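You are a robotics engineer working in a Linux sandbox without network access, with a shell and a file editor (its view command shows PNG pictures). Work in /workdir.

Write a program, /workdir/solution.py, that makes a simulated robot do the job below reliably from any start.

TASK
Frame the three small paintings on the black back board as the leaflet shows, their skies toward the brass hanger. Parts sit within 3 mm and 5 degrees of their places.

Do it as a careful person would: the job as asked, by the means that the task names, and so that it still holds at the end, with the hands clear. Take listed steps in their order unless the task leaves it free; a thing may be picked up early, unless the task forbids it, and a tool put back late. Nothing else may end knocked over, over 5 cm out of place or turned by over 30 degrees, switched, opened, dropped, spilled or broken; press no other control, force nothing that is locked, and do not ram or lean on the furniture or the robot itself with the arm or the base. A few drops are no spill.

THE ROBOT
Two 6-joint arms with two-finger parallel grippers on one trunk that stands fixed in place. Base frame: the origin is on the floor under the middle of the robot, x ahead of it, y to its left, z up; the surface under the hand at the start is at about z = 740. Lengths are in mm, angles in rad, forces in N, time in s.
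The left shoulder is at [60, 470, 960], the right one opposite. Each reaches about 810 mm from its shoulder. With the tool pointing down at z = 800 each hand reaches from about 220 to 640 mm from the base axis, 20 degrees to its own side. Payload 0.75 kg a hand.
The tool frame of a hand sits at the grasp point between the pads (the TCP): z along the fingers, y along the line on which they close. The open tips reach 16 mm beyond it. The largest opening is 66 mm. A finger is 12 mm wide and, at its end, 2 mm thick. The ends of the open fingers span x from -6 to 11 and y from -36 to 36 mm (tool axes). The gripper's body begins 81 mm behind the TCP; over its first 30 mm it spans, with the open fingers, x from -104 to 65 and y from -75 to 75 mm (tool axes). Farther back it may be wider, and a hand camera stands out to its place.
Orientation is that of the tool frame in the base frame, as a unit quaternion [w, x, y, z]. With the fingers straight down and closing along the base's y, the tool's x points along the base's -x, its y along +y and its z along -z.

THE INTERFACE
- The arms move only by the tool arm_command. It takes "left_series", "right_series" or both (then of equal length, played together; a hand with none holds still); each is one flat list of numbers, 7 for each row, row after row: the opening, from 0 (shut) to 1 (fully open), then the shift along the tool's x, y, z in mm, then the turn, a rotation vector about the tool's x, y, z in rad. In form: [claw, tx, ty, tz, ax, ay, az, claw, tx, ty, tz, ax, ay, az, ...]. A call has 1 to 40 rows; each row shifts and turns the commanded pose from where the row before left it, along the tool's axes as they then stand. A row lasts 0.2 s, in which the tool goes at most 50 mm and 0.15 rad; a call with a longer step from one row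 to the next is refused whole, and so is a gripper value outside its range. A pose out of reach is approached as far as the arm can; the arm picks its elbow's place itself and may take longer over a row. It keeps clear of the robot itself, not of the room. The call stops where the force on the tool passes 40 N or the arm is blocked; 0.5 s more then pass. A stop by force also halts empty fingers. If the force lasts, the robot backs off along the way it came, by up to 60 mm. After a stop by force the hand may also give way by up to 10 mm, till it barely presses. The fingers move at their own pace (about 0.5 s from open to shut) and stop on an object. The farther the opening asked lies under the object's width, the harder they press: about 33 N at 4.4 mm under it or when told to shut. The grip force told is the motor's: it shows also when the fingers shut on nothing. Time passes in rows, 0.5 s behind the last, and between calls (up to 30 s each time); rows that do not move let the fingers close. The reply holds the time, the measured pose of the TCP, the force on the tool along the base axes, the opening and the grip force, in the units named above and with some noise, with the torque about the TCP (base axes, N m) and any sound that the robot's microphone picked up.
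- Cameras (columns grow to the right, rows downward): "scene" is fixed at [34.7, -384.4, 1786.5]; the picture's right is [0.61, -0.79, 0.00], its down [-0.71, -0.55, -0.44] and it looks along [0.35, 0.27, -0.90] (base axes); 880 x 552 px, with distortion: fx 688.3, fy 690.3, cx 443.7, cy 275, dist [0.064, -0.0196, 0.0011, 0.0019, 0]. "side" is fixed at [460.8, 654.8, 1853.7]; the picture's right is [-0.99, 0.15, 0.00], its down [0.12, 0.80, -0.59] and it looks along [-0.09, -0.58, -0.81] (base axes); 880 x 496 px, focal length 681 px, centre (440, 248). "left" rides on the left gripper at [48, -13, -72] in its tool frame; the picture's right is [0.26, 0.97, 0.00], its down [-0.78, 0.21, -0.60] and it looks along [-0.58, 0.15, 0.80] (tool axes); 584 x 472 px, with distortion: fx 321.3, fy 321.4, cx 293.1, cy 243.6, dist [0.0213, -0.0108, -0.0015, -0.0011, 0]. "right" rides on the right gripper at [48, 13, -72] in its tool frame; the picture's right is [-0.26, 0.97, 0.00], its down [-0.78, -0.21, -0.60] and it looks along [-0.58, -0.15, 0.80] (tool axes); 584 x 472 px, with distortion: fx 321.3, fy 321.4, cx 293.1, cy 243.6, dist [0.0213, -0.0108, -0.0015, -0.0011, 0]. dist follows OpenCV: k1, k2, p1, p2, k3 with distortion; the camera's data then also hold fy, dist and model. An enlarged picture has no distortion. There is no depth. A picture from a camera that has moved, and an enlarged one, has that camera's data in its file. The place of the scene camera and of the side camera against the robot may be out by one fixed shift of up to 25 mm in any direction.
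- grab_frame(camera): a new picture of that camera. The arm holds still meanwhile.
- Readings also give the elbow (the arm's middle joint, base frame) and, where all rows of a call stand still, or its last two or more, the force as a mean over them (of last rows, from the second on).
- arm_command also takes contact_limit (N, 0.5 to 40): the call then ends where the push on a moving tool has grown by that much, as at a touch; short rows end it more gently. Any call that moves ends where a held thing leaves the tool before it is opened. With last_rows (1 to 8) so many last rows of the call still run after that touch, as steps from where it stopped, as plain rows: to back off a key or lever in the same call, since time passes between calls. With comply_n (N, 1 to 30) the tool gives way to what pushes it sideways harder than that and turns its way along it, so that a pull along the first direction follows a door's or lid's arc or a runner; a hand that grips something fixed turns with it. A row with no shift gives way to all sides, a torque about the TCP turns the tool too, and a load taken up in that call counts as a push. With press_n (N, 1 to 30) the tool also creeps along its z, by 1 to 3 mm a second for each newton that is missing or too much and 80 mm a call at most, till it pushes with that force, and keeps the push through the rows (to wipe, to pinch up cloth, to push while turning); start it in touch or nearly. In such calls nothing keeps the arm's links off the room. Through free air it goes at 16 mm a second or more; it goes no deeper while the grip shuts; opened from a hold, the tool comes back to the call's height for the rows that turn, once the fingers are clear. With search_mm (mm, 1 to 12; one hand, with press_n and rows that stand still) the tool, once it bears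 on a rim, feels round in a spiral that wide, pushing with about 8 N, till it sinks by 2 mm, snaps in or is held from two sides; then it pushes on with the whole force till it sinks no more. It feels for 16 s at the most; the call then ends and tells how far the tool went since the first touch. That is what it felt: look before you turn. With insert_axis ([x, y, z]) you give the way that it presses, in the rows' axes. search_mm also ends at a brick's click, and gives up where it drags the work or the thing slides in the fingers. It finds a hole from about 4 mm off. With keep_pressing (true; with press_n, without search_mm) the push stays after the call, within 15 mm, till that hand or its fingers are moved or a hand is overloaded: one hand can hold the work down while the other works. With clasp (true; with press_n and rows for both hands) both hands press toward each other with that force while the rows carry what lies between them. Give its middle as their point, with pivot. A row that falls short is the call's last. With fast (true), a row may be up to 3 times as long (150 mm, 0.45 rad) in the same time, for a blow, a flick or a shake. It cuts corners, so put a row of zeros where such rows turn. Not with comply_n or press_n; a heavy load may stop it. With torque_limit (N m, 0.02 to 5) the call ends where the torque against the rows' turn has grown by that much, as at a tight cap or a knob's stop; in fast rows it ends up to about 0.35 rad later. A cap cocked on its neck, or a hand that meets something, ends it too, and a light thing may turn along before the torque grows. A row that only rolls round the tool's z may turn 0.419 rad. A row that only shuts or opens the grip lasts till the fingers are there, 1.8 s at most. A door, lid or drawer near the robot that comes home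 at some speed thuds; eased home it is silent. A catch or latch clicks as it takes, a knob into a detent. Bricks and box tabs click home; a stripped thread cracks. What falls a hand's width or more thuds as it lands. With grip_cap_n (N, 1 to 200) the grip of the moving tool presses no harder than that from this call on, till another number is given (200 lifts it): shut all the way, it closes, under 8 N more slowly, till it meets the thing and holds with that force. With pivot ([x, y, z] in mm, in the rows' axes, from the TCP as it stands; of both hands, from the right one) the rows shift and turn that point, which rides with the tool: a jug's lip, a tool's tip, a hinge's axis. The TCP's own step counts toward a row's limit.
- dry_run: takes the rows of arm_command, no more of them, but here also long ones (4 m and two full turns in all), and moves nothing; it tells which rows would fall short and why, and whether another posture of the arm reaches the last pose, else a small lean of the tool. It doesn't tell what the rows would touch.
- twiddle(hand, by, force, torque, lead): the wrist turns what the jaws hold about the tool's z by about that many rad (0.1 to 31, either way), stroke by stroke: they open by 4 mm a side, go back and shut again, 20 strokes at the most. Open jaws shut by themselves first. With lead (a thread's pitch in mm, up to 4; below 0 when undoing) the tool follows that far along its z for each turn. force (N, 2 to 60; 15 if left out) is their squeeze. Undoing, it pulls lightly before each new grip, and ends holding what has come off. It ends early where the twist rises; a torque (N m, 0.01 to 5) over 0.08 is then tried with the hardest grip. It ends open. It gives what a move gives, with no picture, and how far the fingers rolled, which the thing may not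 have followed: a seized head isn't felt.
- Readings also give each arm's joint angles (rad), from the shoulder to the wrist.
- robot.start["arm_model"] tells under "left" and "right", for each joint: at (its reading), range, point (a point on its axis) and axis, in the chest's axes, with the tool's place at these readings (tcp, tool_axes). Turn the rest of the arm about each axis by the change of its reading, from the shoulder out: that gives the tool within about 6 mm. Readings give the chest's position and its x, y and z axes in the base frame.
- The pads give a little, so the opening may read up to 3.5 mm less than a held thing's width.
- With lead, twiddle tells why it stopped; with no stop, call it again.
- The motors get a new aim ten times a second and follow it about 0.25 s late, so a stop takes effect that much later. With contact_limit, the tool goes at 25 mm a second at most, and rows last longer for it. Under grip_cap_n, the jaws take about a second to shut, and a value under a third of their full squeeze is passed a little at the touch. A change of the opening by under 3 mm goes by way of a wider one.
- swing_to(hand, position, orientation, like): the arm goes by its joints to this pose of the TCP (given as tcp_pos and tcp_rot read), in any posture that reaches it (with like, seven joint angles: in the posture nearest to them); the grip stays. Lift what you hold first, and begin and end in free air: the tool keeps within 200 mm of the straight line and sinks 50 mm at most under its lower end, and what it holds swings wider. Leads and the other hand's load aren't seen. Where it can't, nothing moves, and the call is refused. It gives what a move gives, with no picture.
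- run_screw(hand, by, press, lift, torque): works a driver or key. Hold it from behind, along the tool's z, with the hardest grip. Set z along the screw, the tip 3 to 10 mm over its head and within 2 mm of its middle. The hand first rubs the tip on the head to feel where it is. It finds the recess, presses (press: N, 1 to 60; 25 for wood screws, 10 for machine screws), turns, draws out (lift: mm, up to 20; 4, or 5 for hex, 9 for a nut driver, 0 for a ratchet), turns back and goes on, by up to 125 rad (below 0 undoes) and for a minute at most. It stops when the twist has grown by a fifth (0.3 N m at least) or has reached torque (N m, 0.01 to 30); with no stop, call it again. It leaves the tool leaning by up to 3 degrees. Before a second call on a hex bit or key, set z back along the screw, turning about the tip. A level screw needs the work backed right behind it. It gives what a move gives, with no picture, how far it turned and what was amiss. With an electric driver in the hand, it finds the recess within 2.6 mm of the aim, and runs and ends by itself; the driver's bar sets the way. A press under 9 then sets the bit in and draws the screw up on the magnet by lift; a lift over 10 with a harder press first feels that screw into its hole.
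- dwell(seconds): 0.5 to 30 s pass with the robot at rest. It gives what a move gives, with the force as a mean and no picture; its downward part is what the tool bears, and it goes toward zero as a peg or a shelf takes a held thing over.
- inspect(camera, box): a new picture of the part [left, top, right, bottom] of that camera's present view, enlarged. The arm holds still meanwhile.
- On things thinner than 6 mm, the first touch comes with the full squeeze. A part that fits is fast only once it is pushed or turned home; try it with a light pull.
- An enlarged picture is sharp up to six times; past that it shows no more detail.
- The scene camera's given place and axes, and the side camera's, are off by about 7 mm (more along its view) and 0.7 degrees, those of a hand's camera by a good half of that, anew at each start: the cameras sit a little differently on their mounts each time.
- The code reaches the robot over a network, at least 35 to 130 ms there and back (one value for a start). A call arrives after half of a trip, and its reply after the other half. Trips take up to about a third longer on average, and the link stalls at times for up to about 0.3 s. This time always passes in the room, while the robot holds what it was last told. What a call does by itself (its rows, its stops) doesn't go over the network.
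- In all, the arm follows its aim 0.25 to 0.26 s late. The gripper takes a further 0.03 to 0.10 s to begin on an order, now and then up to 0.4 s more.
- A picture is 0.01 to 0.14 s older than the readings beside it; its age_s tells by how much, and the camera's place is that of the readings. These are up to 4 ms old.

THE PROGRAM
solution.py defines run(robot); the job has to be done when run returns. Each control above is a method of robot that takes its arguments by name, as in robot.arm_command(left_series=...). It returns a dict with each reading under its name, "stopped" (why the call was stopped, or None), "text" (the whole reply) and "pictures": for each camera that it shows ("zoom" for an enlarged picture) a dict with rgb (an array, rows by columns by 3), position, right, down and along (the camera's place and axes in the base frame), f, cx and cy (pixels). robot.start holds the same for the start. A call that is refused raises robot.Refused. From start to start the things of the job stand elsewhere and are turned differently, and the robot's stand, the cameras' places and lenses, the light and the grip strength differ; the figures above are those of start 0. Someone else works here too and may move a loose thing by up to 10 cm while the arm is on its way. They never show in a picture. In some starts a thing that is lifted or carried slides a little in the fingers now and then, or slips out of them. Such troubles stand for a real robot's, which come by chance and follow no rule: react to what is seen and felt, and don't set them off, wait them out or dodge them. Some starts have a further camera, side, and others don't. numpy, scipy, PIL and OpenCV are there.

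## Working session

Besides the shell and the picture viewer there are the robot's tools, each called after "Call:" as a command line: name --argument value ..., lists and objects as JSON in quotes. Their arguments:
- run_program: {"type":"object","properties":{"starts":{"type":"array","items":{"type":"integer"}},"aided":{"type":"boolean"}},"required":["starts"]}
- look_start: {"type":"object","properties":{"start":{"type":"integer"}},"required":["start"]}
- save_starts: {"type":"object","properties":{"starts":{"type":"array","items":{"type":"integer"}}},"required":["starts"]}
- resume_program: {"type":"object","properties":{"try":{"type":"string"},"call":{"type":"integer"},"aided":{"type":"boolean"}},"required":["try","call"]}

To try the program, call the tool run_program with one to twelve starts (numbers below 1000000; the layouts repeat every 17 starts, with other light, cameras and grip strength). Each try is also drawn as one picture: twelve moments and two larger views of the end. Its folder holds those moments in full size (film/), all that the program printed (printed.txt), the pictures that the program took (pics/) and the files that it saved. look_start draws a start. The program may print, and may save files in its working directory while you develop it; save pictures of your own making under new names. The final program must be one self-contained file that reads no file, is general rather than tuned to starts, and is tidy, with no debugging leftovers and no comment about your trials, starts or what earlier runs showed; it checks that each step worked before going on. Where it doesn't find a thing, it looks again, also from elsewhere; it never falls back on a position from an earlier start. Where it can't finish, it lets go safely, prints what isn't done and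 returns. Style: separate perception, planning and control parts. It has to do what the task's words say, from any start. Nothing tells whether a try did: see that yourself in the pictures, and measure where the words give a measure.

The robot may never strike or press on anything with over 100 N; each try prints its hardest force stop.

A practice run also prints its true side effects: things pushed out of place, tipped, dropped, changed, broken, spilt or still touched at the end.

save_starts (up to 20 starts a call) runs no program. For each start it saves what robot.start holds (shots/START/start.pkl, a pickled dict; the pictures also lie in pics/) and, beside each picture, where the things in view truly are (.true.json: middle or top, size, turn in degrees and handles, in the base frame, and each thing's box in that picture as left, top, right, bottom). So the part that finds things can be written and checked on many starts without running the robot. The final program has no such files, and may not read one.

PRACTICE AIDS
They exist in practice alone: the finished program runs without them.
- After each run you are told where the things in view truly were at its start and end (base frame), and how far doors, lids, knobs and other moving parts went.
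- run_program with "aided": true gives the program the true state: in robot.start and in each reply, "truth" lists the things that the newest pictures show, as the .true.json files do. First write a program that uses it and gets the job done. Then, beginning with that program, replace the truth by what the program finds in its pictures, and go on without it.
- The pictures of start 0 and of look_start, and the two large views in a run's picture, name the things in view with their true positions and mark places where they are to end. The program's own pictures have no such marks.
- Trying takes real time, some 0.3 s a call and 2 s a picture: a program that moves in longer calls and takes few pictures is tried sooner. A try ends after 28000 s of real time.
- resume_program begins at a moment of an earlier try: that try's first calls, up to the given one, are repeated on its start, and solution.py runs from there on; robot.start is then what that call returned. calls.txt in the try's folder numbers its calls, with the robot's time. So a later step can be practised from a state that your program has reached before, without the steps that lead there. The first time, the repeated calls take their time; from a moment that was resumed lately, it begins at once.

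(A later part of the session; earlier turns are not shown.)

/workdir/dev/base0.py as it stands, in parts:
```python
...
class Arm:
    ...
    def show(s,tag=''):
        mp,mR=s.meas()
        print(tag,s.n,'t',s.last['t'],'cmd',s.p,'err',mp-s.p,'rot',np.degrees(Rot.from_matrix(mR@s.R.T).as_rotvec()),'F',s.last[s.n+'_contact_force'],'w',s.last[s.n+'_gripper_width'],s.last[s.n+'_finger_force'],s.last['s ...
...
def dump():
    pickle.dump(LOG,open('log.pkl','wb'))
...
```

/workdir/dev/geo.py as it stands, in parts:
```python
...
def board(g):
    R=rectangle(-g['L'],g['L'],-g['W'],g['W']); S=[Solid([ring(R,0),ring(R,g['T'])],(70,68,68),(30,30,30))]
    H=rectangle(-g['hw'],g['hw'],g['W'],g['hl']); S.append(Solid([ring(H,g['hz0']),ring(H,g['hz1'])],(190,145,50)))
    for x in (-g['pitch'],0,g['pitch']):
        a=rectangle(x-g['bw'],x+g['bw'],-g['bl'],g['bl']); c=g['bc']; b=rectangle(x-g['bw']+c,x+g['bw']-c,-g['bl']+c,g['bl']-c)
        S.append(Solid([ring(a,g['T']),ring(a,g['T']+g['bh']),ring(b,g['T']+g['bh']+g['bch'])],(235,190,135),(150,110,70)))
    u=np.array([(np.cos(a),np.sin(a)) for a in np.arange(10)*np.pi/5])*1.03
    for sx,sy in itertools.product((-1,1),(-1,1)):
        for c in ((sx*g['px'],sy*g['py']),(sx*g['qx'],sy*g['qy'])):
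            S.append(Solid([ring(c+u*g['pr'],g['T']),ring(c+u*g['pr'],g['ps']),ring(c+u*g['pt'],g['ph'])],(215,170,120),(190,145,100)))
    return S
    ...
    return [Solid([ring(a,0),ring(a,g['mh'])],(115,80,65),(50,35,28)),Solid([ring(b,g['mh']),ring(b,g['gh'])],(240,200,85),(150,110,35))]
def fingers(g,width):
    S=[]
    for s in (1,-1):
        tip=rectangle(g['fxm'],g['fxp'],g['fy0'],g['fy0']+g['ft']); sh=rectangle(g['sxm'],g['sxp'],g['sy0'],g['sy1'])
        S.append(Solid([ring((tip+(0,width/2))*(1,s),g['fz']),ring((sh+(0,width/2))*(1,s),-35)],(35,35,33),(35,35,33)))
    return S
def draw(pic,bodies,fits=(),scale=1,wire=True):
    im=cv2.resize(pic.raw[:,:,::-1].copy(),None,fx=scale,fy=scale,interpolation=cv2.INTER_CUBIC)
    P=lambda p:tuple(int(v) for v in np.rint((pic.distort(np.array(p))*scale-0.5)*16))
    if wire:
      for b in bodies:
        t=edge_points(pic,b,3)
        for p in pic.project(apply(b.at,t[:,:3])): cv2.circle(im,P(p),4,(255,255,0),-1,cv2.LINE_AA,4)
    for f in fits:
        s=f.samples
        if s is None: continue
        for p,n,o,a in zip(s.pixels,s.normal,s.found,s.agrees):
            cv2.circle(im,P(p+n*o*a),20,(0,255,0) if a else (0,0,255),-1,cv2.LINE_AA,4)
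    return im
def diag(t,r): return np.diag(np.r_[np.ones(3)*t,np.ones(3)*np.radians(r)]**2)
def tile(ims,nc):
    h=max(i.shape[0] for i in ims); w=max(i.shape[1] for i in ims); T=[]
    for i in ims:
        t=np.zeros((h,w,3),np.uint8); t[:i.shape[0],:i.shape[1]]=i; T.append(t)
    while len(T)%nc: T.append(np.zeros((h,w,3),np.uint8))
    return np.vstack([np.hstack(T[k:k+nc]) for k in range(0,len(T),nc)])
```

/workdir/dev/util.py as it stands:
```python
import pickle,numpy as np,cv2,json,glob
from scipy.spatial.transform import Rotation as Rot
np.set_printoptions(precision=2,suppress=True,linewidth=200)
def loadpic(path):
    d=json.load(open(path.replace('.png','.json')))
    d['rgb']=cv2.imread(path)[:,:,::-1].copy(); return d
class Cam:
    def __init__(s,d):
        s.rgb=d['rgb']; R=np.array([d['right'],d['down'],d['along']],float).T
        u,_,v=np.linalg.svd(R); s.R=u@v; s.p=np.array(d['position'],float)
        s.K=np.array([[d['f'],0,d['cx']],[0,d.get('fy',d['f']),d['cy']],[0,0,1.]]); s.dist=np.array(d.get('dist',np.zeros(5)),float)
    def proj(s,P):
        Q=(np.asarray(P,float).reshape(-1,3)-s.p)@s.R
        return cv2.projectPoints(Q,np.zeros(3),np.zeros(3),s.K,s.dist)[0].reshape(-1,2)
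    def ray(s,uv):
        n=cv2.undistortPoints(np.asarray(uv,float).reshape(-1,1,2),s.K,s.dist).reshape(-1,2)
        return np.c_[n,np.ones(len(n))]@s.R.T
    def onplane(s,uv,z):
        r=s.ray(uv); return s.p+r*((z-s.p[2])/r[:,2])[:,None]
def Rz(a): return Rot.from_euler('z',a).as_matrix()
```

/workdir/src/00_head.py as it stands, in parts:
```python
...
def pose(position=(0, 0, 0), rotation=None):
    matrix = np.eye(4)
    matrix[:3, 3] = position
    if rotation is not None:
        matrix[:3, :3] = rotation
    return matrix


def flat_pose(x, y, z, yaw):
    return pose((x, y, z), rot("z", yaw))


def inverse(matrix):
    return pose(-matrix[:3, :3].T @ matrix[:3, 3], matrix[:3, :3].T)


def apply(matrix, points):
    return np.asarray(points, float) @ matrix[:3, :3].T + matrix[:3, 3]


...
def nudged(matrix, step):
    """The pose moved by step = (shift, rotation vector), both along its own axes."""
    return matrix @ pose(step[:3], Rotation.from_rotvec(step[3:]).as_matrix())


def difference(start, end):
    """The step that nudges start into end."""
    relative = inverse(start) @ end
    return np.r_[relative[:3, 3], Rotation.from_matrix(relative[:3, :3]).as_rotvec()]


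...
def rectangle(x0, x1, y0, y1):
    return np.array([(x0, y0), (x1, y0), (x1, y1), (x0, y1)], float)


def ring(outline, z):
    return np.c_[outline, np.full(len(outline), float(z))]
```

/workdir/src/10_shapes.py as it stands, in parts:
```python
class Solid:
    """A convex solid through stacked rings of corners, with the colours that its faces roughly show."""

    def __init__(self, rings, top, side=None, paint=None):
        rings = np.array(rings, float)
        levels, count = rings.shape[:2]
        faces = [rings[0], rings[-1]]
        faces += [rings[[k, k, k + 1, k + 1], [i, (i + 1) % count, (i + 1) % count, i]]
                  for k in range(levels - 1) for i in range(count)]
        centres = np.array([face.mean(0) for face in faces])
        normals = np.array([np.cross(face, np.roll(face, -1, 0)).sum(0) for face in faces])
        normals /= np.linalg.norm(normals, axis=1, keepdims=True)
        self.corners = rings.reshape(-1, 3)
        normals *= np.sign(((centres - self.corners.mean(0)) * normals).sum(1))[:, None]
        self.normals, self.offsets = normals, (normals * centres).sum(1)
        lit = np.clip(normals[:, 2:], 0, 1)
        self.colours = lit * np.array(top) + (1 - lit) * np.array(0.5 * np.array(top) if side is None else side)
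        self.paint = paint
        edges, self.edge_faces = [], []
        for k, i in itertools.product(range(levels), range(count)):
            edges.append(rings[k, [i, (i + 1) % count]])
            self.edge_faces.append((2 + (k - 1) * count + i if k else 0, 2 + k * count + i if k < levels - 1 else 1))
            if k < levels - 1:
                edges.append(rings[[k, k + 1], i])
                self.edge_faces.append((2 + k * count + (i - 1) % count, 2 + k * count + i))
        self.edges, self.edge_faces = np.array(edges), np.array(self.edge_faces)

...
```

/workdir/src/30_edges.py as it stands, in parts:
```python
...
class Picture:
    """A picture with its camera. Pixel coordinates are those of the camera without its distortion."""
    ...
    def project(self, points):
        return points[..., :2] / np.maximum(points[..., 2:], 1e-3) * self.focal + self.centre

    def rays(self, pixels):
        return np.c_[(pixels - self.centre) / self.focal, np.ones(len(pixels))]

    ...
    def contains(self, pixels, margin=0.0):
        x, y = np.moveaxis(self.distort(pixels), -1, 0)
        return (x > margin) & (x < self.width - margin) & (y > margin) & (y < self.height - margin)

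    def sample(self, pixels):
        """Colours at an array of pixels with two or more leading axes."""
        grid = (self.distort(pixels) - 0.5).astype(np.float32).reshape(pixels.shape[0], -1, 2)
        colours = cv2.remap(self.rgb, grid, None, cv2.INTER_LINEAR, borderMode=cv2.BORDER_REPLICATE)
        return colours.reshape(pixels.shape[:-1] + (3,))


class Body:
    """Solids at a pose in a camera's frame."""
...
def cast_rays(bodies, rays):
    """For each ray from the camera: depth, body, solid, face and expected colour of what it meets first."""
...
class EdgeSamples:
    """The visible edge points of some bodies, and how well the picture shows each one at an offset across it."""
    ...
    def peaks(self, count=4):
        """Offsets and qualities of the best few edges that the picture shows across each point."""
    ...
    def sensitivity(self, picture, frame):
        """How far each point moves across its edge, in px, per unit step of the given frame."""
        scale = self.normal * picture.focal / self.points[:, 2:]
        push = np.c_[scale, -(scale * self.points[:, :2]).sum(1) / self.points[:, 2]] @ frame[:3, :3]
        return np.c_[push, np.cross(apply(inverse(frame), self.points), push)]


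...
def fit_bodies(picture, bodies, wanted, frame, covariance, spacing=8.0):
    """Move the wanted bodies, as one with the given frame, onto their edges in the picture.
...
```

Call:
run_program --starts '[0,12,15]' --aided true

```text
start 0: the program ran to its end; ended at 366 s after 230 calls; force stops 0; side effects: none; picture: runs/007_start0/film.png
truly, at the start (base frame, mm): back board middle [433.0, -134.0, 750.0], turned -70.0 degrees; forest painting middle [433.0, 148.0, 749.0], turned -90.0 degrees; lake painting middle [300.0, 201.0, 749.0], turned 118.0 degrees; field painting middle [579.0, 124.0, 749.0], turned -167.0 degrees; long frame moulding middle [258.0, -86.0, 751.0], turned -94.0 degrees; long frame moulding middle [384.0, -575.0, 751.0], turned 48.0 degrees; short frame moulding middle [495.0, -344.0, 751.0], turned 3.0 degrees; short frame moulding middle [459.0, -398.0, 751.0], turned 4.0 degrees; leaflet middle [769.0, -97.0, 873.0], turned -88.0 degrees
truly, at the end (base frame, mm): back board middle [433.0, -134.0, 750.0], turned -70.0 degrees; forest painting middle [433.0, 148.0, 749.0], turned -90.0 degrees; lake painting middle [300.0, 201.0, 749.0], turned 118.0 degrees; field painting middle [579.0, 124.0, 749.0], turned -167.0 degrees; long frame moulding middle [258.0, -86.0, 751.0], turned -94.0 degrees; long frame moulding middle [384.0, -575.0, 751.0], turned 48.0 degrees; short frame moulding middle [495.0, -344.0, 751.0], turned 3.0 degrees; short frame moulding middle [459.0, -398.0, 751.0], turned 4.0 degrees; square collar middle [425.0, -750.0, 753.0], turned -97.0 degrees; easel post middle [525.0, -775.0, 851.0], turned -90.0 degrees; grooved ledge middle [335.0, -815.0, 748.0], turned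 -88.0 degrees; square collar middle [425.0, -815.0, 753.0], turned -83.0 degrees; easel post middle [525.0, -845.0, 851.0], turned -90.0 degrees
..............................................................................................................................................................................................................................................................................................................................................................................................................................................................................................................................................................................................................................................................................................................................................................................................................................................................................................................................................................................................................................................................................................................................................................................................................................................................................................................................................................................................................................................................................................................................................................................................................................................................................................................................................................................................................................................................................................................................................................................................................................................................................................................................................................................................................................................................................................................................................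.....................................................................................................................................................................................................................................................

start 12: the program ran to its end; ended at 342 s after 233 calls; force stops 0; side effects: none; picture: runs/007_start12/film.png
truly, at the start (base frame, mm): back board middle [466.0, 15.0, 750.0], turned 5.0 degrees; forest painting middle [608.0, 204.0, 749.0], turned 105.0 degrees; lake painting middle [407.0, 195.0, 749.0], turned 77.0 degrees; field painting middle [519.0, 321.0, 749.0], turned -151.0 degrees; long frame moulding middle [277.0, -11.0, 751.0], turned -89.0 degrees; long frame moulding middle [489.0, -388.0, 751.0], turned -10.0 degrees; short frame moulding middle [317.0, -274.0, 751.0], turned 89.0 degrees; short frame moulding middle [446.0, -177.0, 751.0], turned 27.0 degrees
truly, at the end (base frame, mm): back board middle [466.0, 15.0, 750.0], turned 5.0 degrees; forest painting middle [608.0, 204.0, 749.0], turned 105.0 degrees; lake painting middle [407.0, 195.0, 749.0], turned 77.0 degrees; field painting middle [519.0, 321.0, 749.0], turned -151.0 degrees; long frame moulding middle [277.0, -11.0, 751.0], turned -89.0 degrees; long frame moulding middle [489.0, -388.0, 751.0], turned -10.0 degrees; short frame moulding middle [317.0, -274.0, 751.0], turned 89.0 degrees; short frame moulding middle [446.0, -177.0, 751.0], turned 27.0 degrees; square collar middle [425.0, -650.0, 753.0], turned -97.0 degrees; easel post middle [525.0, -675.0, 851.0], turned -90.0 degrees; grooved ledge middle [335.0, -715.0, 748.0], turned -88.0 degrees; square collar middle [425.0, -715.0, 753.0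], turned -83.0 degrees; easel post middle [525.0, -745.0, 851.0], turned -90.0 degrees; post holder middle [525.0, -710.0, 753.0], turned -90.0 degrees
.......................................................................................................................................................................................................................................................................................................................................................................................................................................................................................................................................................................................................................................................................................................................................................................................................................................................................................................................................................................................................................................................................................................................................................................................................................................................................................................................................................................................................................................................................................................................................................................................................................................................................................................................................................................................................................................................................................................................................................................................................................................................................................................................................................................................................................................................................................................................................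............................................................................................................................................................................................................................................................

start 15: the program ran to its end; ended at 356 s after 230 calls; force stops 0; side effects: none; picture: runs/007_start15/film.png
truly, at the start (base frame, mm): back board middle [492.0, -38.0, 750.0], turned -75.0 degrees; forest painting middle [539.0, 206.0, 749.0], turned 69.0 degrees; lake painting middle [347.0, 246.0, 749.0], turned -77.0 degrees; field painting middle [498.0, 361.0, 749.0], turned -89.0 degrees; long frame moulding middle [313.0, 1.0, 751.0], turned -80.0 degrees; long frame moulding middle [579.0, -454.0, 751.0], turned -112.0 degrees; short frame moulding middle [385.0, -231.0, 751.0], turned 6.0 degrees; short frame moulding middle [413.0, -320.0, 751.0], turned -6.0 degrees
truly, at the end (base frame, mm): back board middle [492.0, -38.0, 750.0], turned -75.0 degrees; forest painting middle [539.0, 206.0, 749.0], turned 69.0 degrees; lake painting middle [347.0, 246.0, 749.0], turned -77.0 degrees; field painting middle [498.0, 361.0, 749.0], turned -89.0 degrees; long frame moulding middle [313.0, 1.0, 751.0], turned -80.0 degrees; long frame moulding middle [579.0, -454.0, 751.0], turned -112.0 degrees; short frame moulding middle [385.0, -231.0, 751.0], turned 6.0 degrees; short frame moulding middle [413.0, -320.0, 751.0], turned -6.0 degrees; square collar middle [475.0, -650.0, 753.0], turned -97.0 degrees; grooved ledge middle [385.0, -715.0, 748.0], turned -88.0 degrees; easel post middle [575.0, -675.0, 851.0], turned -90.0 degrees; square collar middle [475.0, -715.0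, 753.0], turned -83.0 degrees; easel post middle [575.0, -745.0, 851.0], turned -90.0 degrees; post holder middle [575.0, -710.0, 753.0], turned -90.0 degrees
................................................................................................................................................................................................................................................................................................................................................................................................................................................................................................................................................................................................................................................................................................................................................................................................................................................................................................................................................................................................................................................................................................................................................................................................................................................................................................................................................................................................................................................................................................................................................................................................................................................................................................................................................................................................................................................................................................................................................................................................................................................................................................................................................................................................................................................................................................................................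...................................................................................................................................................................................................................................................................
```

```bash
cd /workdir/dev; cat >> geo.py <<'E'
def q2R(q): return Rotation.from_quat([q[1],q[2],q[3],q[0]]).as_matrix()
def reading(r,n): return pose(r[n+'_tcp_pos'],q2R(r[n+'_tcp_rot']))
E
python3 - <<'E'
from geo import *
np.set_printoptions(precision=4)
for s in (0,12,15):
    log=pickle.load(open(f'../runs/007_start{s}/log.pkl','rb'))
    for n in ('left','right'):
        M=[];W=[]
        for t,e in log:
            if t in('h','h2') and e[0]==n:
                m=inverse(reading(e[1],n))@Picture(e[3]['pictures'][n]).told; M.append(np.r_[m[:3,3],Rotation.from_matrix(m[:3,:3]).as_rotvec()])
            if t=='f' and e[0]==n: W.append(e[1][n+'_gripper_width'])
        print(s,n,np.mean(M,0),np.std(M,0),W)
E
```

```text
0 left [ 47.9306 -12.5845 -73.2315  -0.5445  -0.4188   1.2667] [0.2977 0.2871 0.1552 0.001  0.0012 0.001 ] [0.0, 21.9, 40.1, 53.8, 66.1]
0 right [ 48.4545  13.1296 -72.8936  -0.4473  -0.5844   1.7601] [0.4395 0.3413 0.289  0.0019 0.0015 0.0013] [0.0, 22.2, 40.0, 53.9, 65.6]
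12 left [ 48.2472 -12.6406 -73.2192  -0.5437  -0.4182   1.2655] [0.3235 0.2777 0.162  0.0011 0.0009 0.0009] [0.0, 22.1, 39.8, 54.0, 66.1]
12 right [ 48.5779  12.7697 -72.798   -0.4484  -0.5831   1.7604] [0.303  0.4507 0.1691 0.0011 0.0014 0.0008] [0.0, 21.9, 39.8, 53.9, 66.1]
15 left [ 48.2878 -12.5268 -73.4823  -0.544   -0.4195   1.2644] [0.3301 0.2567 0.166  0.0009 0.0011 0.0009] [0.1, 22.1, 40.0, 54.3, 65.9]
15 right [ 48.4843  13.0036 -72.9029  -0.4476  -0.582    1.76  ] [0.4398 0.3794 0.199  0.0012 0.0011 0.0009] [0.0, 21.9, 40.3, 54.1, 66.0]
```

```bash
cd /workdir/dev; cat >> geo.py <<'E'
MOUNTS={'left':pose((48.2,-12.7,-73.2),Rotation.from_rotvec([-0.5441,-0.4186,1.2652]).as_matrix()),
        'right':pose((48.4,12.9,-72.9),Rotation.from_rotvec([-0.4477,-0.5830,1.7601]).as_matrix())}
def sample_params(solids,s):
    """edge index and parameter of each sample"""
    out=[]
    for k,f,p in zip(s.solid,s.faces,s.local):
        so=solids[k]; e=np.flatnonzero((so.edge_faces==f).all(1))[0]; a,b=so.edges[e]
        out.append((k,e,(p-a)@(b-a)/((b-a)@(b-a))))
    return out
def calib(obs,g,names,pose_prior,gprior=3.0,use=None):
    """obs: list of (pic, shapefn, group, fit). returns new g and per-group steps"""
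    groups=sorted(set(o[2] for o in obs)); n=len(names); N=n+6*len(groups); H=np.zeros((N,N)); b=np.zeros(N); res=[]
    for pic,fn,grp,fit in obs:
        s=fit.samples; so=fn(g); sp=sample_params(so,s)
        pts=lambda so:np.array([so[k].edges[e][0]*(1-t)+so[k].edges[e][1]*t for k,e,t in sp])
        off=lambda so:((pic.project(apply(fit.at,pts(so)))-s.pixels)*s.normal).sum(1)
        o0=off(so); J=np.zeros((len(o0),N))
        for i,nm in enumerate(names):
            g2=dict(g); g2[nm]+=0.05; J[:,i]=(off(fn(g2))-o0)/0.05
        k=n+6*groups.index(grp); J[:,k:k+6]=s.sensitivity(pic,fit.at)
        offs,q=s.peaks(); miss=offs-o0[:,None]; j=(q*np.exp(-0.5*(miss/2.5)**2)).argmax(1); r=miss[np.arange(len(j)),j]; qq=q[np.arange(len(j)),j]
        w=s.weight*qq/(1+(r/calib.width)**2)**2
        if use is not None: w=w*use(so,s,sp)
        H+=(J*w[:,None]).T@J; b+=J.T@(w*r); res+=list(r[w>0.05])
    H[:n,:n]+=np.eye(n)/gprior**2
    for i,grp in enumerate(groups):
        k=n+6*i; P,m=pose_prior(grp); H[k:k+6,k:k+6]+=P; b[k:k+6]+=P@m
    x=np.linalg.solve(H,b); sd=np.sqrt(np.diag(np.linalg.inv(H)))
    g=dict(g)
    for i,nm in enumerate(names): g[nm]+=x[i]
    print('rms',np.sqrt(np.mean(np.square(res))).round(3),'med',np.median(np.abs(res)).round(3),len(res),' '.join(f'{nm}={g[nm]:.2f}({sd[i]:.2f})' for i,nm in enumerate(names)))
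    return g,{grp:x[n+6*i:n+6*i+6] for i,grp in enumerate(groups)}
calib.width=2.0
E
cat > g3.py <<'E'
from geo import *
def fing(g,width):
    S=[]
    for s in (1,-1):
        f=lambda o,z:ring((np.array(o)+(0,width/2))*(1,s),z)
        y0=g['fy0']
        tip=rectangle(g['fxm'],g['fxp'],y0,y0+g['ft']); sh=[(g['sxm'],g['sy0']),(g['sxp'],g['sy0']),(g['sxo'],g['sy1']),(g['sxm'],g['sy1'])]
        S.append(Solid([f(tip,g['fz']),f(sh,-35)],(35,35,33),(35,35,33)))
    for s in (1,-1):
        prof=np.array([(g['bx']+g['br']*np.cos(a),g['bz']+g['br']*np.sin(a)) for a in deg(np.arange(-90,91,30))]+[(g['sxm'],g['bz']+g['br']),(g['sxm']-8,g['bz']-g['br'])])
        S.append(Solid([np.c_[prof[:,0],np.full(len(prof),s*(width/2+y)),prof[:,1]] for y in (g['by0'],g['by1'])],(35,35,33),(35,35,33)))
    return S
if __name__=='__main__':
    g=dict(G); g.update(sxo=17,bx=15,bz=-46,br=10,by0=3,by1=20)
    P=[]
    for s in (0,12,15):
        for t,e in pickle.load(open(f'../runs/007_start{s}/log.pkl','rb')):
            if t=='f': P.append((Picture(e[2]['pictures'][e[0]]),e[1][e[0]+'_gripper_width'],(s,e[0])))
    for s in range(17):
        st=pickle.load(open(f'../shots/{s}/start.pkl','rb'))
        for n in ('left','right'):
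            if s not in (0,12,15): P.append((Picture(st['pictures'][n]),66.0,(s,n)))
    at={grp:inverse(MOUNTS[grp[1]]) for _,_,grp in P}
    ims=[]
    for pic,w,grp in P[5:10]+P[10:11]:
        b=[Body(fing(g,w),at[grp])]; fit=fit_bodies(pic,b,[0],at[grp],diag(3,0.3)); ims.append(draw(pic,b,[fit])); print(fit.support,difference(at[grp],fit.at))
    cv2.imwrite('../v/a.png',tile(ims,3))
E
python3 g3.py
```

```text
0.4918003185855413 [ 1.43  2.56 -4.44  0.   -0.01  0.01]
0.5015211634290608 [ 0.65  1.9  -3.91  0.01 -0.01  0.  ]
0.6353623254391529 [ 0.22  1.63 -4.17  0.01 -0.02 -0.  ]
0.7077623589827504 [-0.33  1.26 -3.22  0.   -0.02 -0.  ]
0.7317080285538848 [-0.87  1.11 -2.02  0.01 -0.02 -0.  ]
0.23239411278279568 [ 5.52  0.74 -0.97 -0.   -0.01  0.  ]
```

View /workdir/v/a.png

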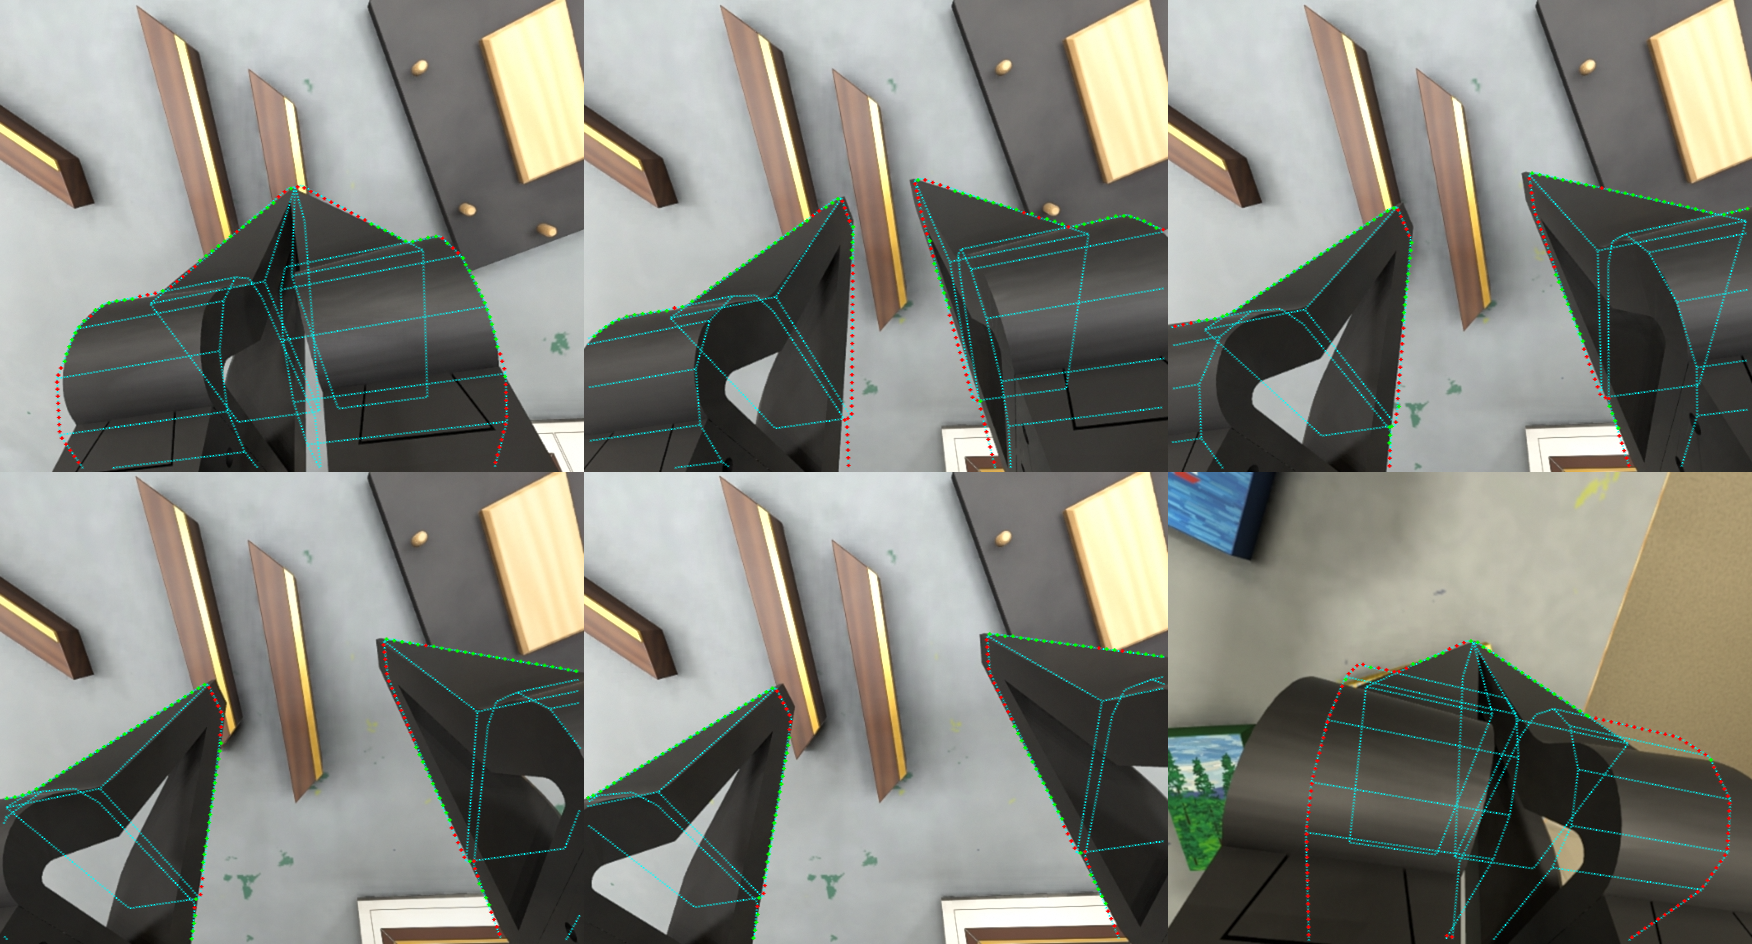

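```bash
cd /workdir/dev; cat > g4.py <<'E'
from g3 import *
def coarse(pic,solids,at):
    s=EdgeSamples(pic,[Body(solids,at)],[0],1.0)
    k=s.solid<2; P=s.local[k]; n=s.normal[k]
    inward=cast_rays([Body(solids,at)],pic.rays(s.pixels[k]+n))[1][:,0]==0
    n=n*np.where(inward,-1,1)[:,None]
    best=np.zeros(3)
    for step,gap in ((2.0,6),(0.7,2.5)):
        grid=best+step*np.array(list(itertools.product(range(-6,7),repeat=3)))
        px=pic.project(apply(at,P[None]+grid[:,None]))
        o=pic.sample(px+gap*n).mean(-1); i=pic.sample(px-gap*n).mean(-1)
        sc=(np.tanh(3*(o-i)/(o+i+10))*pic.contains(px,gap)).sum(1)
        best=grid[sc.argmax()]
    return at@pose(best)
g=dict(G); g.update(sxo=17,bx=15,bz=-46,br=10,by0=4,by1=20,sy0=3)
P=[]
for s in (0,12,15):
    for t,e in pickle.load(open(f'../runs/007_start{s}/log.pkl','rb')):
        if t=='f': P.append((Picture(e[2]['pictures'][e[0]]),e[1][e[0]+'_gripper_width'],(s,e[0])))
for s in range(17):
    st=pickle.load(open(f'../shots/{s}/start.pkl','rb'))
    for n in ('left','right'):
        if s not in (0,12,15): P.append((Picture(st['pictures'][n]),66.0,(s,n)))
at={}
for pic,w,grp in P:
    if w>65: at[grp]=coarse(pic,fing(g,w),inverse(MOUNTS[grp[1]]))
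names=['fxp','fxm','fz','ft','fy0','sxp','sxm','sy0','sy1','sxo','bx','bz','br','by0','by1']
for it in range(14):
    obs=[]; calib.width=max(0.8,5*0.8**it)
    for pic,w,grp in P:
        fn=(lambda w:lambda g:fing(g,w))(w)
        s=EdgeSamples(pic,[Body(fn(g),at[grp])],[0],12); obs.append((pic,fn,grp,Fit(at[grp],None,0,0,s)))
    C=np.linalg.inv(diag(2.5,0.25))
    g,st=calib(obs,g,names,lambda grp:(C,difference(at[grp],inverse(MOUNTS[grp[1]]))),1.0,use=lambda so,s,sp:np.where(s.solid<2,1,0.1))
    for grp in at: at[grp]=nudged(at[grp],st[grp])
D=np.array([difference(inverse(MOUNTS[k[1]]),v) for k,v in at.items()]); D[:,3:]*=57.3
print(D.mean(0),D.std(0),np.abs(D).max(0)); print(D[:6])
pickle.dump((g,at),open('g4.pkl','wb'))
ims=[]
for pic,w,grp in [P[i] for i in (6,9,11,14,22,26)]:
    b=[Body(fing(g,w),at[grp])]; fit=fit_bodies(pic,b,[0],at[grp],diag(0.3,0.1)); ims.append(draw(pic,b,[fit])); print(fit.support,difference(at[grp],fit.at))
cv2.imwrite('../v/a.png',tile(ims,3))
E
python3 g4.py | tail -16
```

```text
rms 0.23 med 0.12 5854 fxp=7.62(0.32) fxm=-2.33(0.32) fz=15.62(0.36) ft=1.77(0.11) fy0=-0.01(0.04) sxp=16.85(1.00) sxm=-20.22(0.35) sy0=4.91(0.05) sy1=24.00(0.22) sxo=17.81(0.33) bx=8.27(0.65) bz=-47.91(0.51) br=16.55(0.58) by0=5.61(0.07) by1=22.08(0.30)
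rms 0.23 med 0.12 5866 fxp=7.61(0.32) fxm=-2.34(0.32) fz=15.63(0.36) ft=1.78(0.11) fy0=-0.01(0.04) sxp=16.85(1.00) sxm=-20.24(0.35) sy0=4.91(0.05) sy1=24.03(0.22) sxo=17.79(0.33) bx=7.99(0.68) bz=-48.06(0.56) br=16.86(0.62) by0=5.61(0.07) by1=22.07(0.37)
rms 0.229 med 0.119 5886 fxp=7.60(0.32) fxm=-2.35(0.32) fz=15.62(0.36) ft=1.78(0.11) fy0=-0.01(0.04) sxp=16.85(1.00) sxm=-20.25(0.35) sy0=4.91(0.05) sy1=24.03(0.22) sxo=17.78(0.33) bx=7.69(0.68) bz=-48.16(0.51) br=17.11(0.59) by0=5.61(0.07) by1=22.07(0.35)
[-0.06 -0.1  -0.03 -0.01 -0.    0.09] [3.31 2.14 3.59 0.19 0.21 0.22] [6.49 4.44 8.93 0.59 0.56 0.46]
[[ 0.06 -3.29 -0.24 -0.07 -0.17  0.36]
 [-5.38  0.31  5.71 -0.1  -0.24 -0.38]
 [ 3.56  1.37  0.47  0.02  0.4  -0.04]
 [ 2.09 -3.39 -1.92 -0.03  0.15 -0.06]
 [ 2.26  0.08 -3.43 -0.06  0.07  0.29]
 [-1.84  1.9   2.04 -0.23 -0.09 -0.05]]
0.6295182154564889 [-0.16 -0.04  0.21 -0.    0.   -0.  ]
0.9130059592383 [ 0.12  0.02 -0.15 -0.   -0.   -0.  ]
0.7837483859218525 [-0.01  0.   -0.06  0.    0.    0.  ]
0.9147824689886707 [-0.04  0.    0.1  -0.    0.   -0.  ]
0.9042999569053914 [ 0.02  0.01 -0.04 -0.    0.    0.  ]
0.7659049795295048 [ 0.12  0.02 -0.24 -0.   -0.    0.  ]
```

View /workdir/v/a.png

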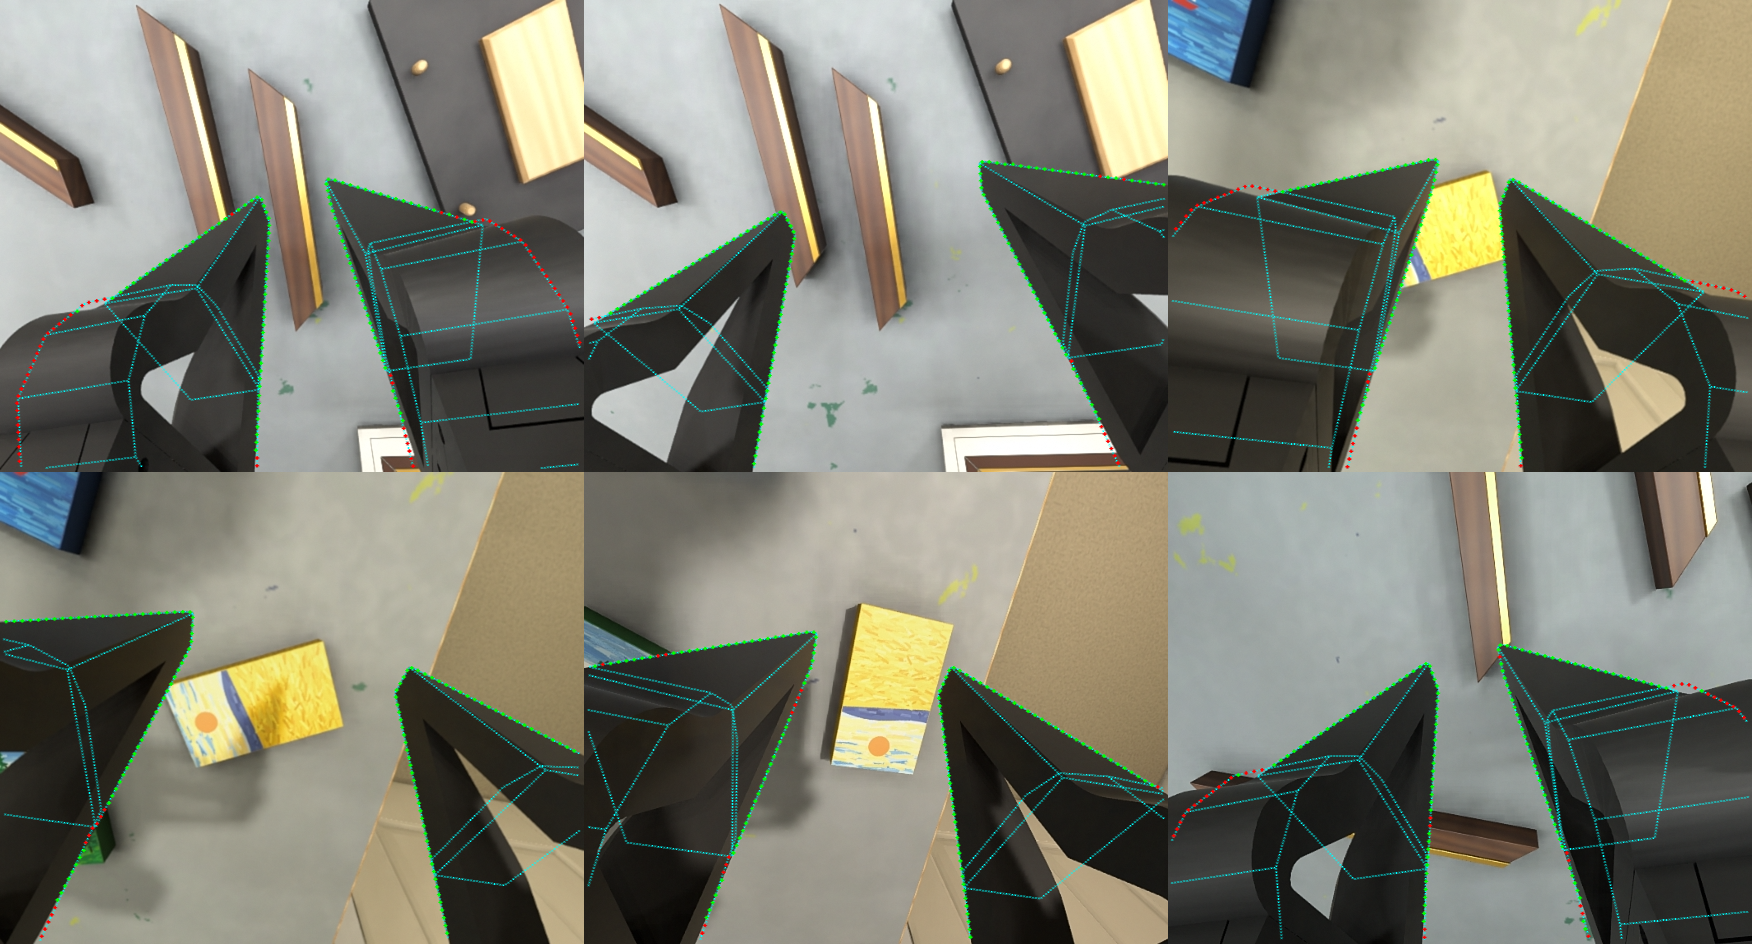

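```bash
cd /workdir; python3 - <<'E'
import re
s=open('src/10_shapes.py').read()
s=s.replace('''    def __init__(self, rings, top, side=None, paint=None):''','''    def __init__(self, rings, top, side=None, paint=None, faint=()):''')
s=s.replace('''            edges.append(rings[k, [i, (i + 1) % count]])
            self.edge_faces.append((2 + (k - 1) * count + i if k else 0, 2 + k * count + i if k < levels - 1 else 1))
''','''            if k not in faint:
                edges.append(rings[k, [i, (i + 1) % count]])
                below, above = 2 + (k - 1) * count + i, 2 + k * count + i
                self.edge_faces.append((below if k else 0, above if k < levels - 1 else 1))
''')
s=s.replace('''with the colours that its faces roughly show."""''','''with the colours that its faces roughly show.

    The rings listed as faint lie in shade or between like colours, so their edges are not looked for.
    """''')
open('src/10_shapes.py','w').write(s)
s=open('dev/geo.py').read()
s=s.replace("(235,190,135),(150,110,70)))","(235,190,135),(150,110,70),faint=(0,)))").replace("(215,170,120),(190,145,100)))","(215,170,120),(190,145,100),faint=(0,)))")
a=s.index('def fingers'); b=s.index('def draw')
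s=s[:a]+'''def fingers(g,width):
    S=[]
    for s in (1,-1):
        f=lambda o,z:ring((np.array(o)+(0,width/2))*(1,s),z)
        S.append(Solid([f(rectangle(-2.35,7.6,0,1.78),15.62),f([(-20.25,4.91),(17.78,4.91),(17.78,24.03),(-20.25,24.03)],-35)],(35,35,33),(35,35,33)))
    for s in (1,-1):
        prof=np.array([(18,-33),(24.5,-38),(27.5,-46),(26,-55),(22,-75),(-26,-75),(-27,-50),(-19.5,-33)])
        S.append(Solid([np.c_[prof[:,0],np.full(len(prof),s*(width/2+y)),prof[:,1]] for y in (5,26)],(35,35,33),(35,35,33)))
    return S
'''+s[b:]
open('dev/geo.py','w').write(s)
E
cd dev; cat > g5.py <<'E'
from geo import *
_,AT=pickle.load(open('g4.pkl','rb'))
out=[]; SB=board(G); FI=fingers(G,66)
for s in (0,12,15):
    log=pickle.load(open(f'../runs/007_start{s}/log.pkl','rb'))
    b=[t for t in log[0][1]['truth'] if 'board' in t['name']][0]
    B=flat_pose(*b['centre'][:2],740,deg(b['yaw']))@pose((0,-13,0))
    for t,e in log:
        if t=='sz' and e:
            pic=Picture(e['pictures']['zoom']); bodies=[Body(SB,inverse(pic.told)@B)]
            f=fit_bodies(pic,bodies,[0],bodies[0].at,diag(15,0.7)); print(s,'zoom',round(f.support,2)); out.append(dict(s=s,n='zoom',pic=pic,at=f.at,B=B,sup=f.support))
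        if t in('h','h2'):
            n=e[0]; pic=Picture(e[3]['pictures'][n]); tool=pic.told@inverse(MOUNTS[n]); best=None
            for dy in (0,-7,7):
                T=nudged(tool,[0,0,0,0,0,deg(dy)]); at=AT[s,n]
                bodies=[Body(SB,at@inverse(T)@B),Body(FI,at)]
                f=fit_bodies(pic,bodies,[0],at,np.diag(np.r_[7,7,5,deg([2.5,2.5,3])]**2)); f.at=bodies[0].at
                if best is None or f.count>best.count: best=f
                if f.support>0.85: break
            true=B@inverse(best.at)@AT[s,n]
            out.append(dict(s=s,n=n,pic=pic,at=best.at,B=B,tool=tool,true=true,sup=best.support,tag=t,cmd=pose(*e[2]),fat=AT[s,n],q=e[1][n+'_joint angles']))
    print(s,np.round([o['sup'] for o in out if o['s']==s],2))
pickle.dump(out,open('g5.pkl','wb'))
E
time python3 g5.py
cat > g6.py <<'E'
from geo import *
out=[o for o in pickle.load(open('g5.pkl','rb')) if o['sup']>0.7 and o.get('tag')!='h2']
g=dict(G); FI=fingers(G,66)
names=['W','T','bw','bl','bh','bc','bch','pitch','px','py','qx','qy','pr','pt','ps','ph','hw','hl','hz0','hz1']
for it in range(6):
    obs=[]; calib.width=max(0.7,2*0.7**it); SB=board(g)
    for i,o in enumerate(out):
        bodies=[Body(SB,o['at'])]+([Body(FI,o['fat'])] if 'fat' in o else [])
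        obs.append((o['pic'],board,i,Fit(o['at'],None,0,0,EdgeSamples(o['pic'],bodies,[0],5))))
    g,st=calib(obs,g,names,lambda grp:(np.linalg.inv(diag(20,5)),np.zeros(6)),1.0)
    for i,o in enumerate(out): o['at']=nudged(o['at'],st[i])
pickle.dump(g,open('g6.pkl','wb'))
E
time python3 g6.py | tail -2
```

```text
0 zoom 0.97
0 zoom 0.92
0 [0.97 0.92 0.91 0.87 0.96 0.84 0.93 0.93 0.93 0.92 0.95 0.97 0.96 0.96 0.95 0.94 0.96 0.85 0.77 0.82 0.96 0.93 0.82 0.93 0.97 0.92 0.95 0.95 0.92 0.89 0.96 0.96 0.99 0.9  0.96 0.88 0.85 0.88 0.94
 0.92 0.96 0.88 0.94 0.84 0.84 0.84 0.9  0.95 0.95 0.96 0.94 0.9  0.97 0.91 0.91 0.94 0.85 0.8  0.88 0.83 0.83 0.88 0.92 0.95 0.95 0.94 0.94 0.85 0.97 0.96 0.96 0.83 0.87 0.91 0.92 0.9 ]
12 zoom 0.96
12 zoom 0.81
12 [0.96 0.81 0.97 0.94 0.91 0.95 0.98 0.83 0.83 0.89 0.9  0.94 0.87 0.89 0.88 0.96 0.95 0.93 0.9  0.91 0.97 0.96 0.75 0.76 0.75 0.96 0.91 0.9  0.9  0.86 0.94 0.85 0.94 0.96 0.95 0.92 0.97 0.89 0.85
 0.87 0.97 0.97 0.93 0.97 0.93 0.96 0.93 0.93 0.94 0.95 0.96 0.96 0.97 0.98 0.97 0.86 0.83 0.85 0.91 0.9  0.92 0.91 0.95 0.97 0.91 0.89 0.89 0.9  0.98 0.96 0.92 0.94 0.94 0.95 0.96 0.98 0.95 0.95]
15 zoom 0.97
15 zoom 0.34
15 [0.97 0.34 0.91 0.96 0.9  0.82 0.91 0.92 0.95 0.9  0.95 0.96 0.96 0.95 0.97 0.92 0.94 0.94 0.95 0.93 0.98 0.97 0.97 0.96 0.93 0.98 0.95 0.97 0.98 0.95 0.96 0.96 0.96 0.97 0.95 0.97 0.94 0.94 0.9
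 0.96 0.96 0.97 0.92 0.9  0.95 0.96 0.95 0.86 0.87 0.85 0.71 0.86 0.96 0.86 0.91 0.92 0.91 0.88 0.89 0.82 0.84 0.83 0.81 0.87 0.95 0.96 0.92 0.97 0.89 0.91 0.95 0.92 0.95 0.93 0.93 0.92 0.94]
rms 0.243 med 0.119 42016 W=83.99(0.02) T=8.50(0.04) bw=19.69(0.01) bl=40.75(0.01) bh=4.63(0.02) bc=1.80(0.01) bch=2.70(0.02) pitch=70.10(0.01) px=85.12(0.03) py=73.16(0.03) qx=122.18(0.03) qy=42.10(0.03) pr=2.88(0.02) pt=2.25(0.07) ps=16.93(0.18) ph=18.43(0.12) hw=14.05(0.04) hl=110.09(0.06) hz0=-0.21(0.22) hz1=3.42(0.08)
rms 0.243 med 0.118 42007 W=83.99(0.02) T=8.49(0.04) bw=19.69(0.01) bl=40.75(0.01) bh=4.63(0.02) bc=1.80(0.01) bch=2.70(0.02) pitch=70.09(0.01) px=85.12(0.03) py=73.16(0.03) qx=122.17(0.03) qy=42.10(0.03) pr=2.88(0.02) pt=2.25(0.07) ps=16.93(0.18) ph=18.42(0.13) hw=14.05(0.04) hl=110.09(0.06) hz0=-0.25(0.22) hz1=3.42(0.08)
real	0m41.083s
user	1m12.957s
sys	0m2.870s

real	2m27.299s
user	3m54.015s
sys	0m0.497s
```

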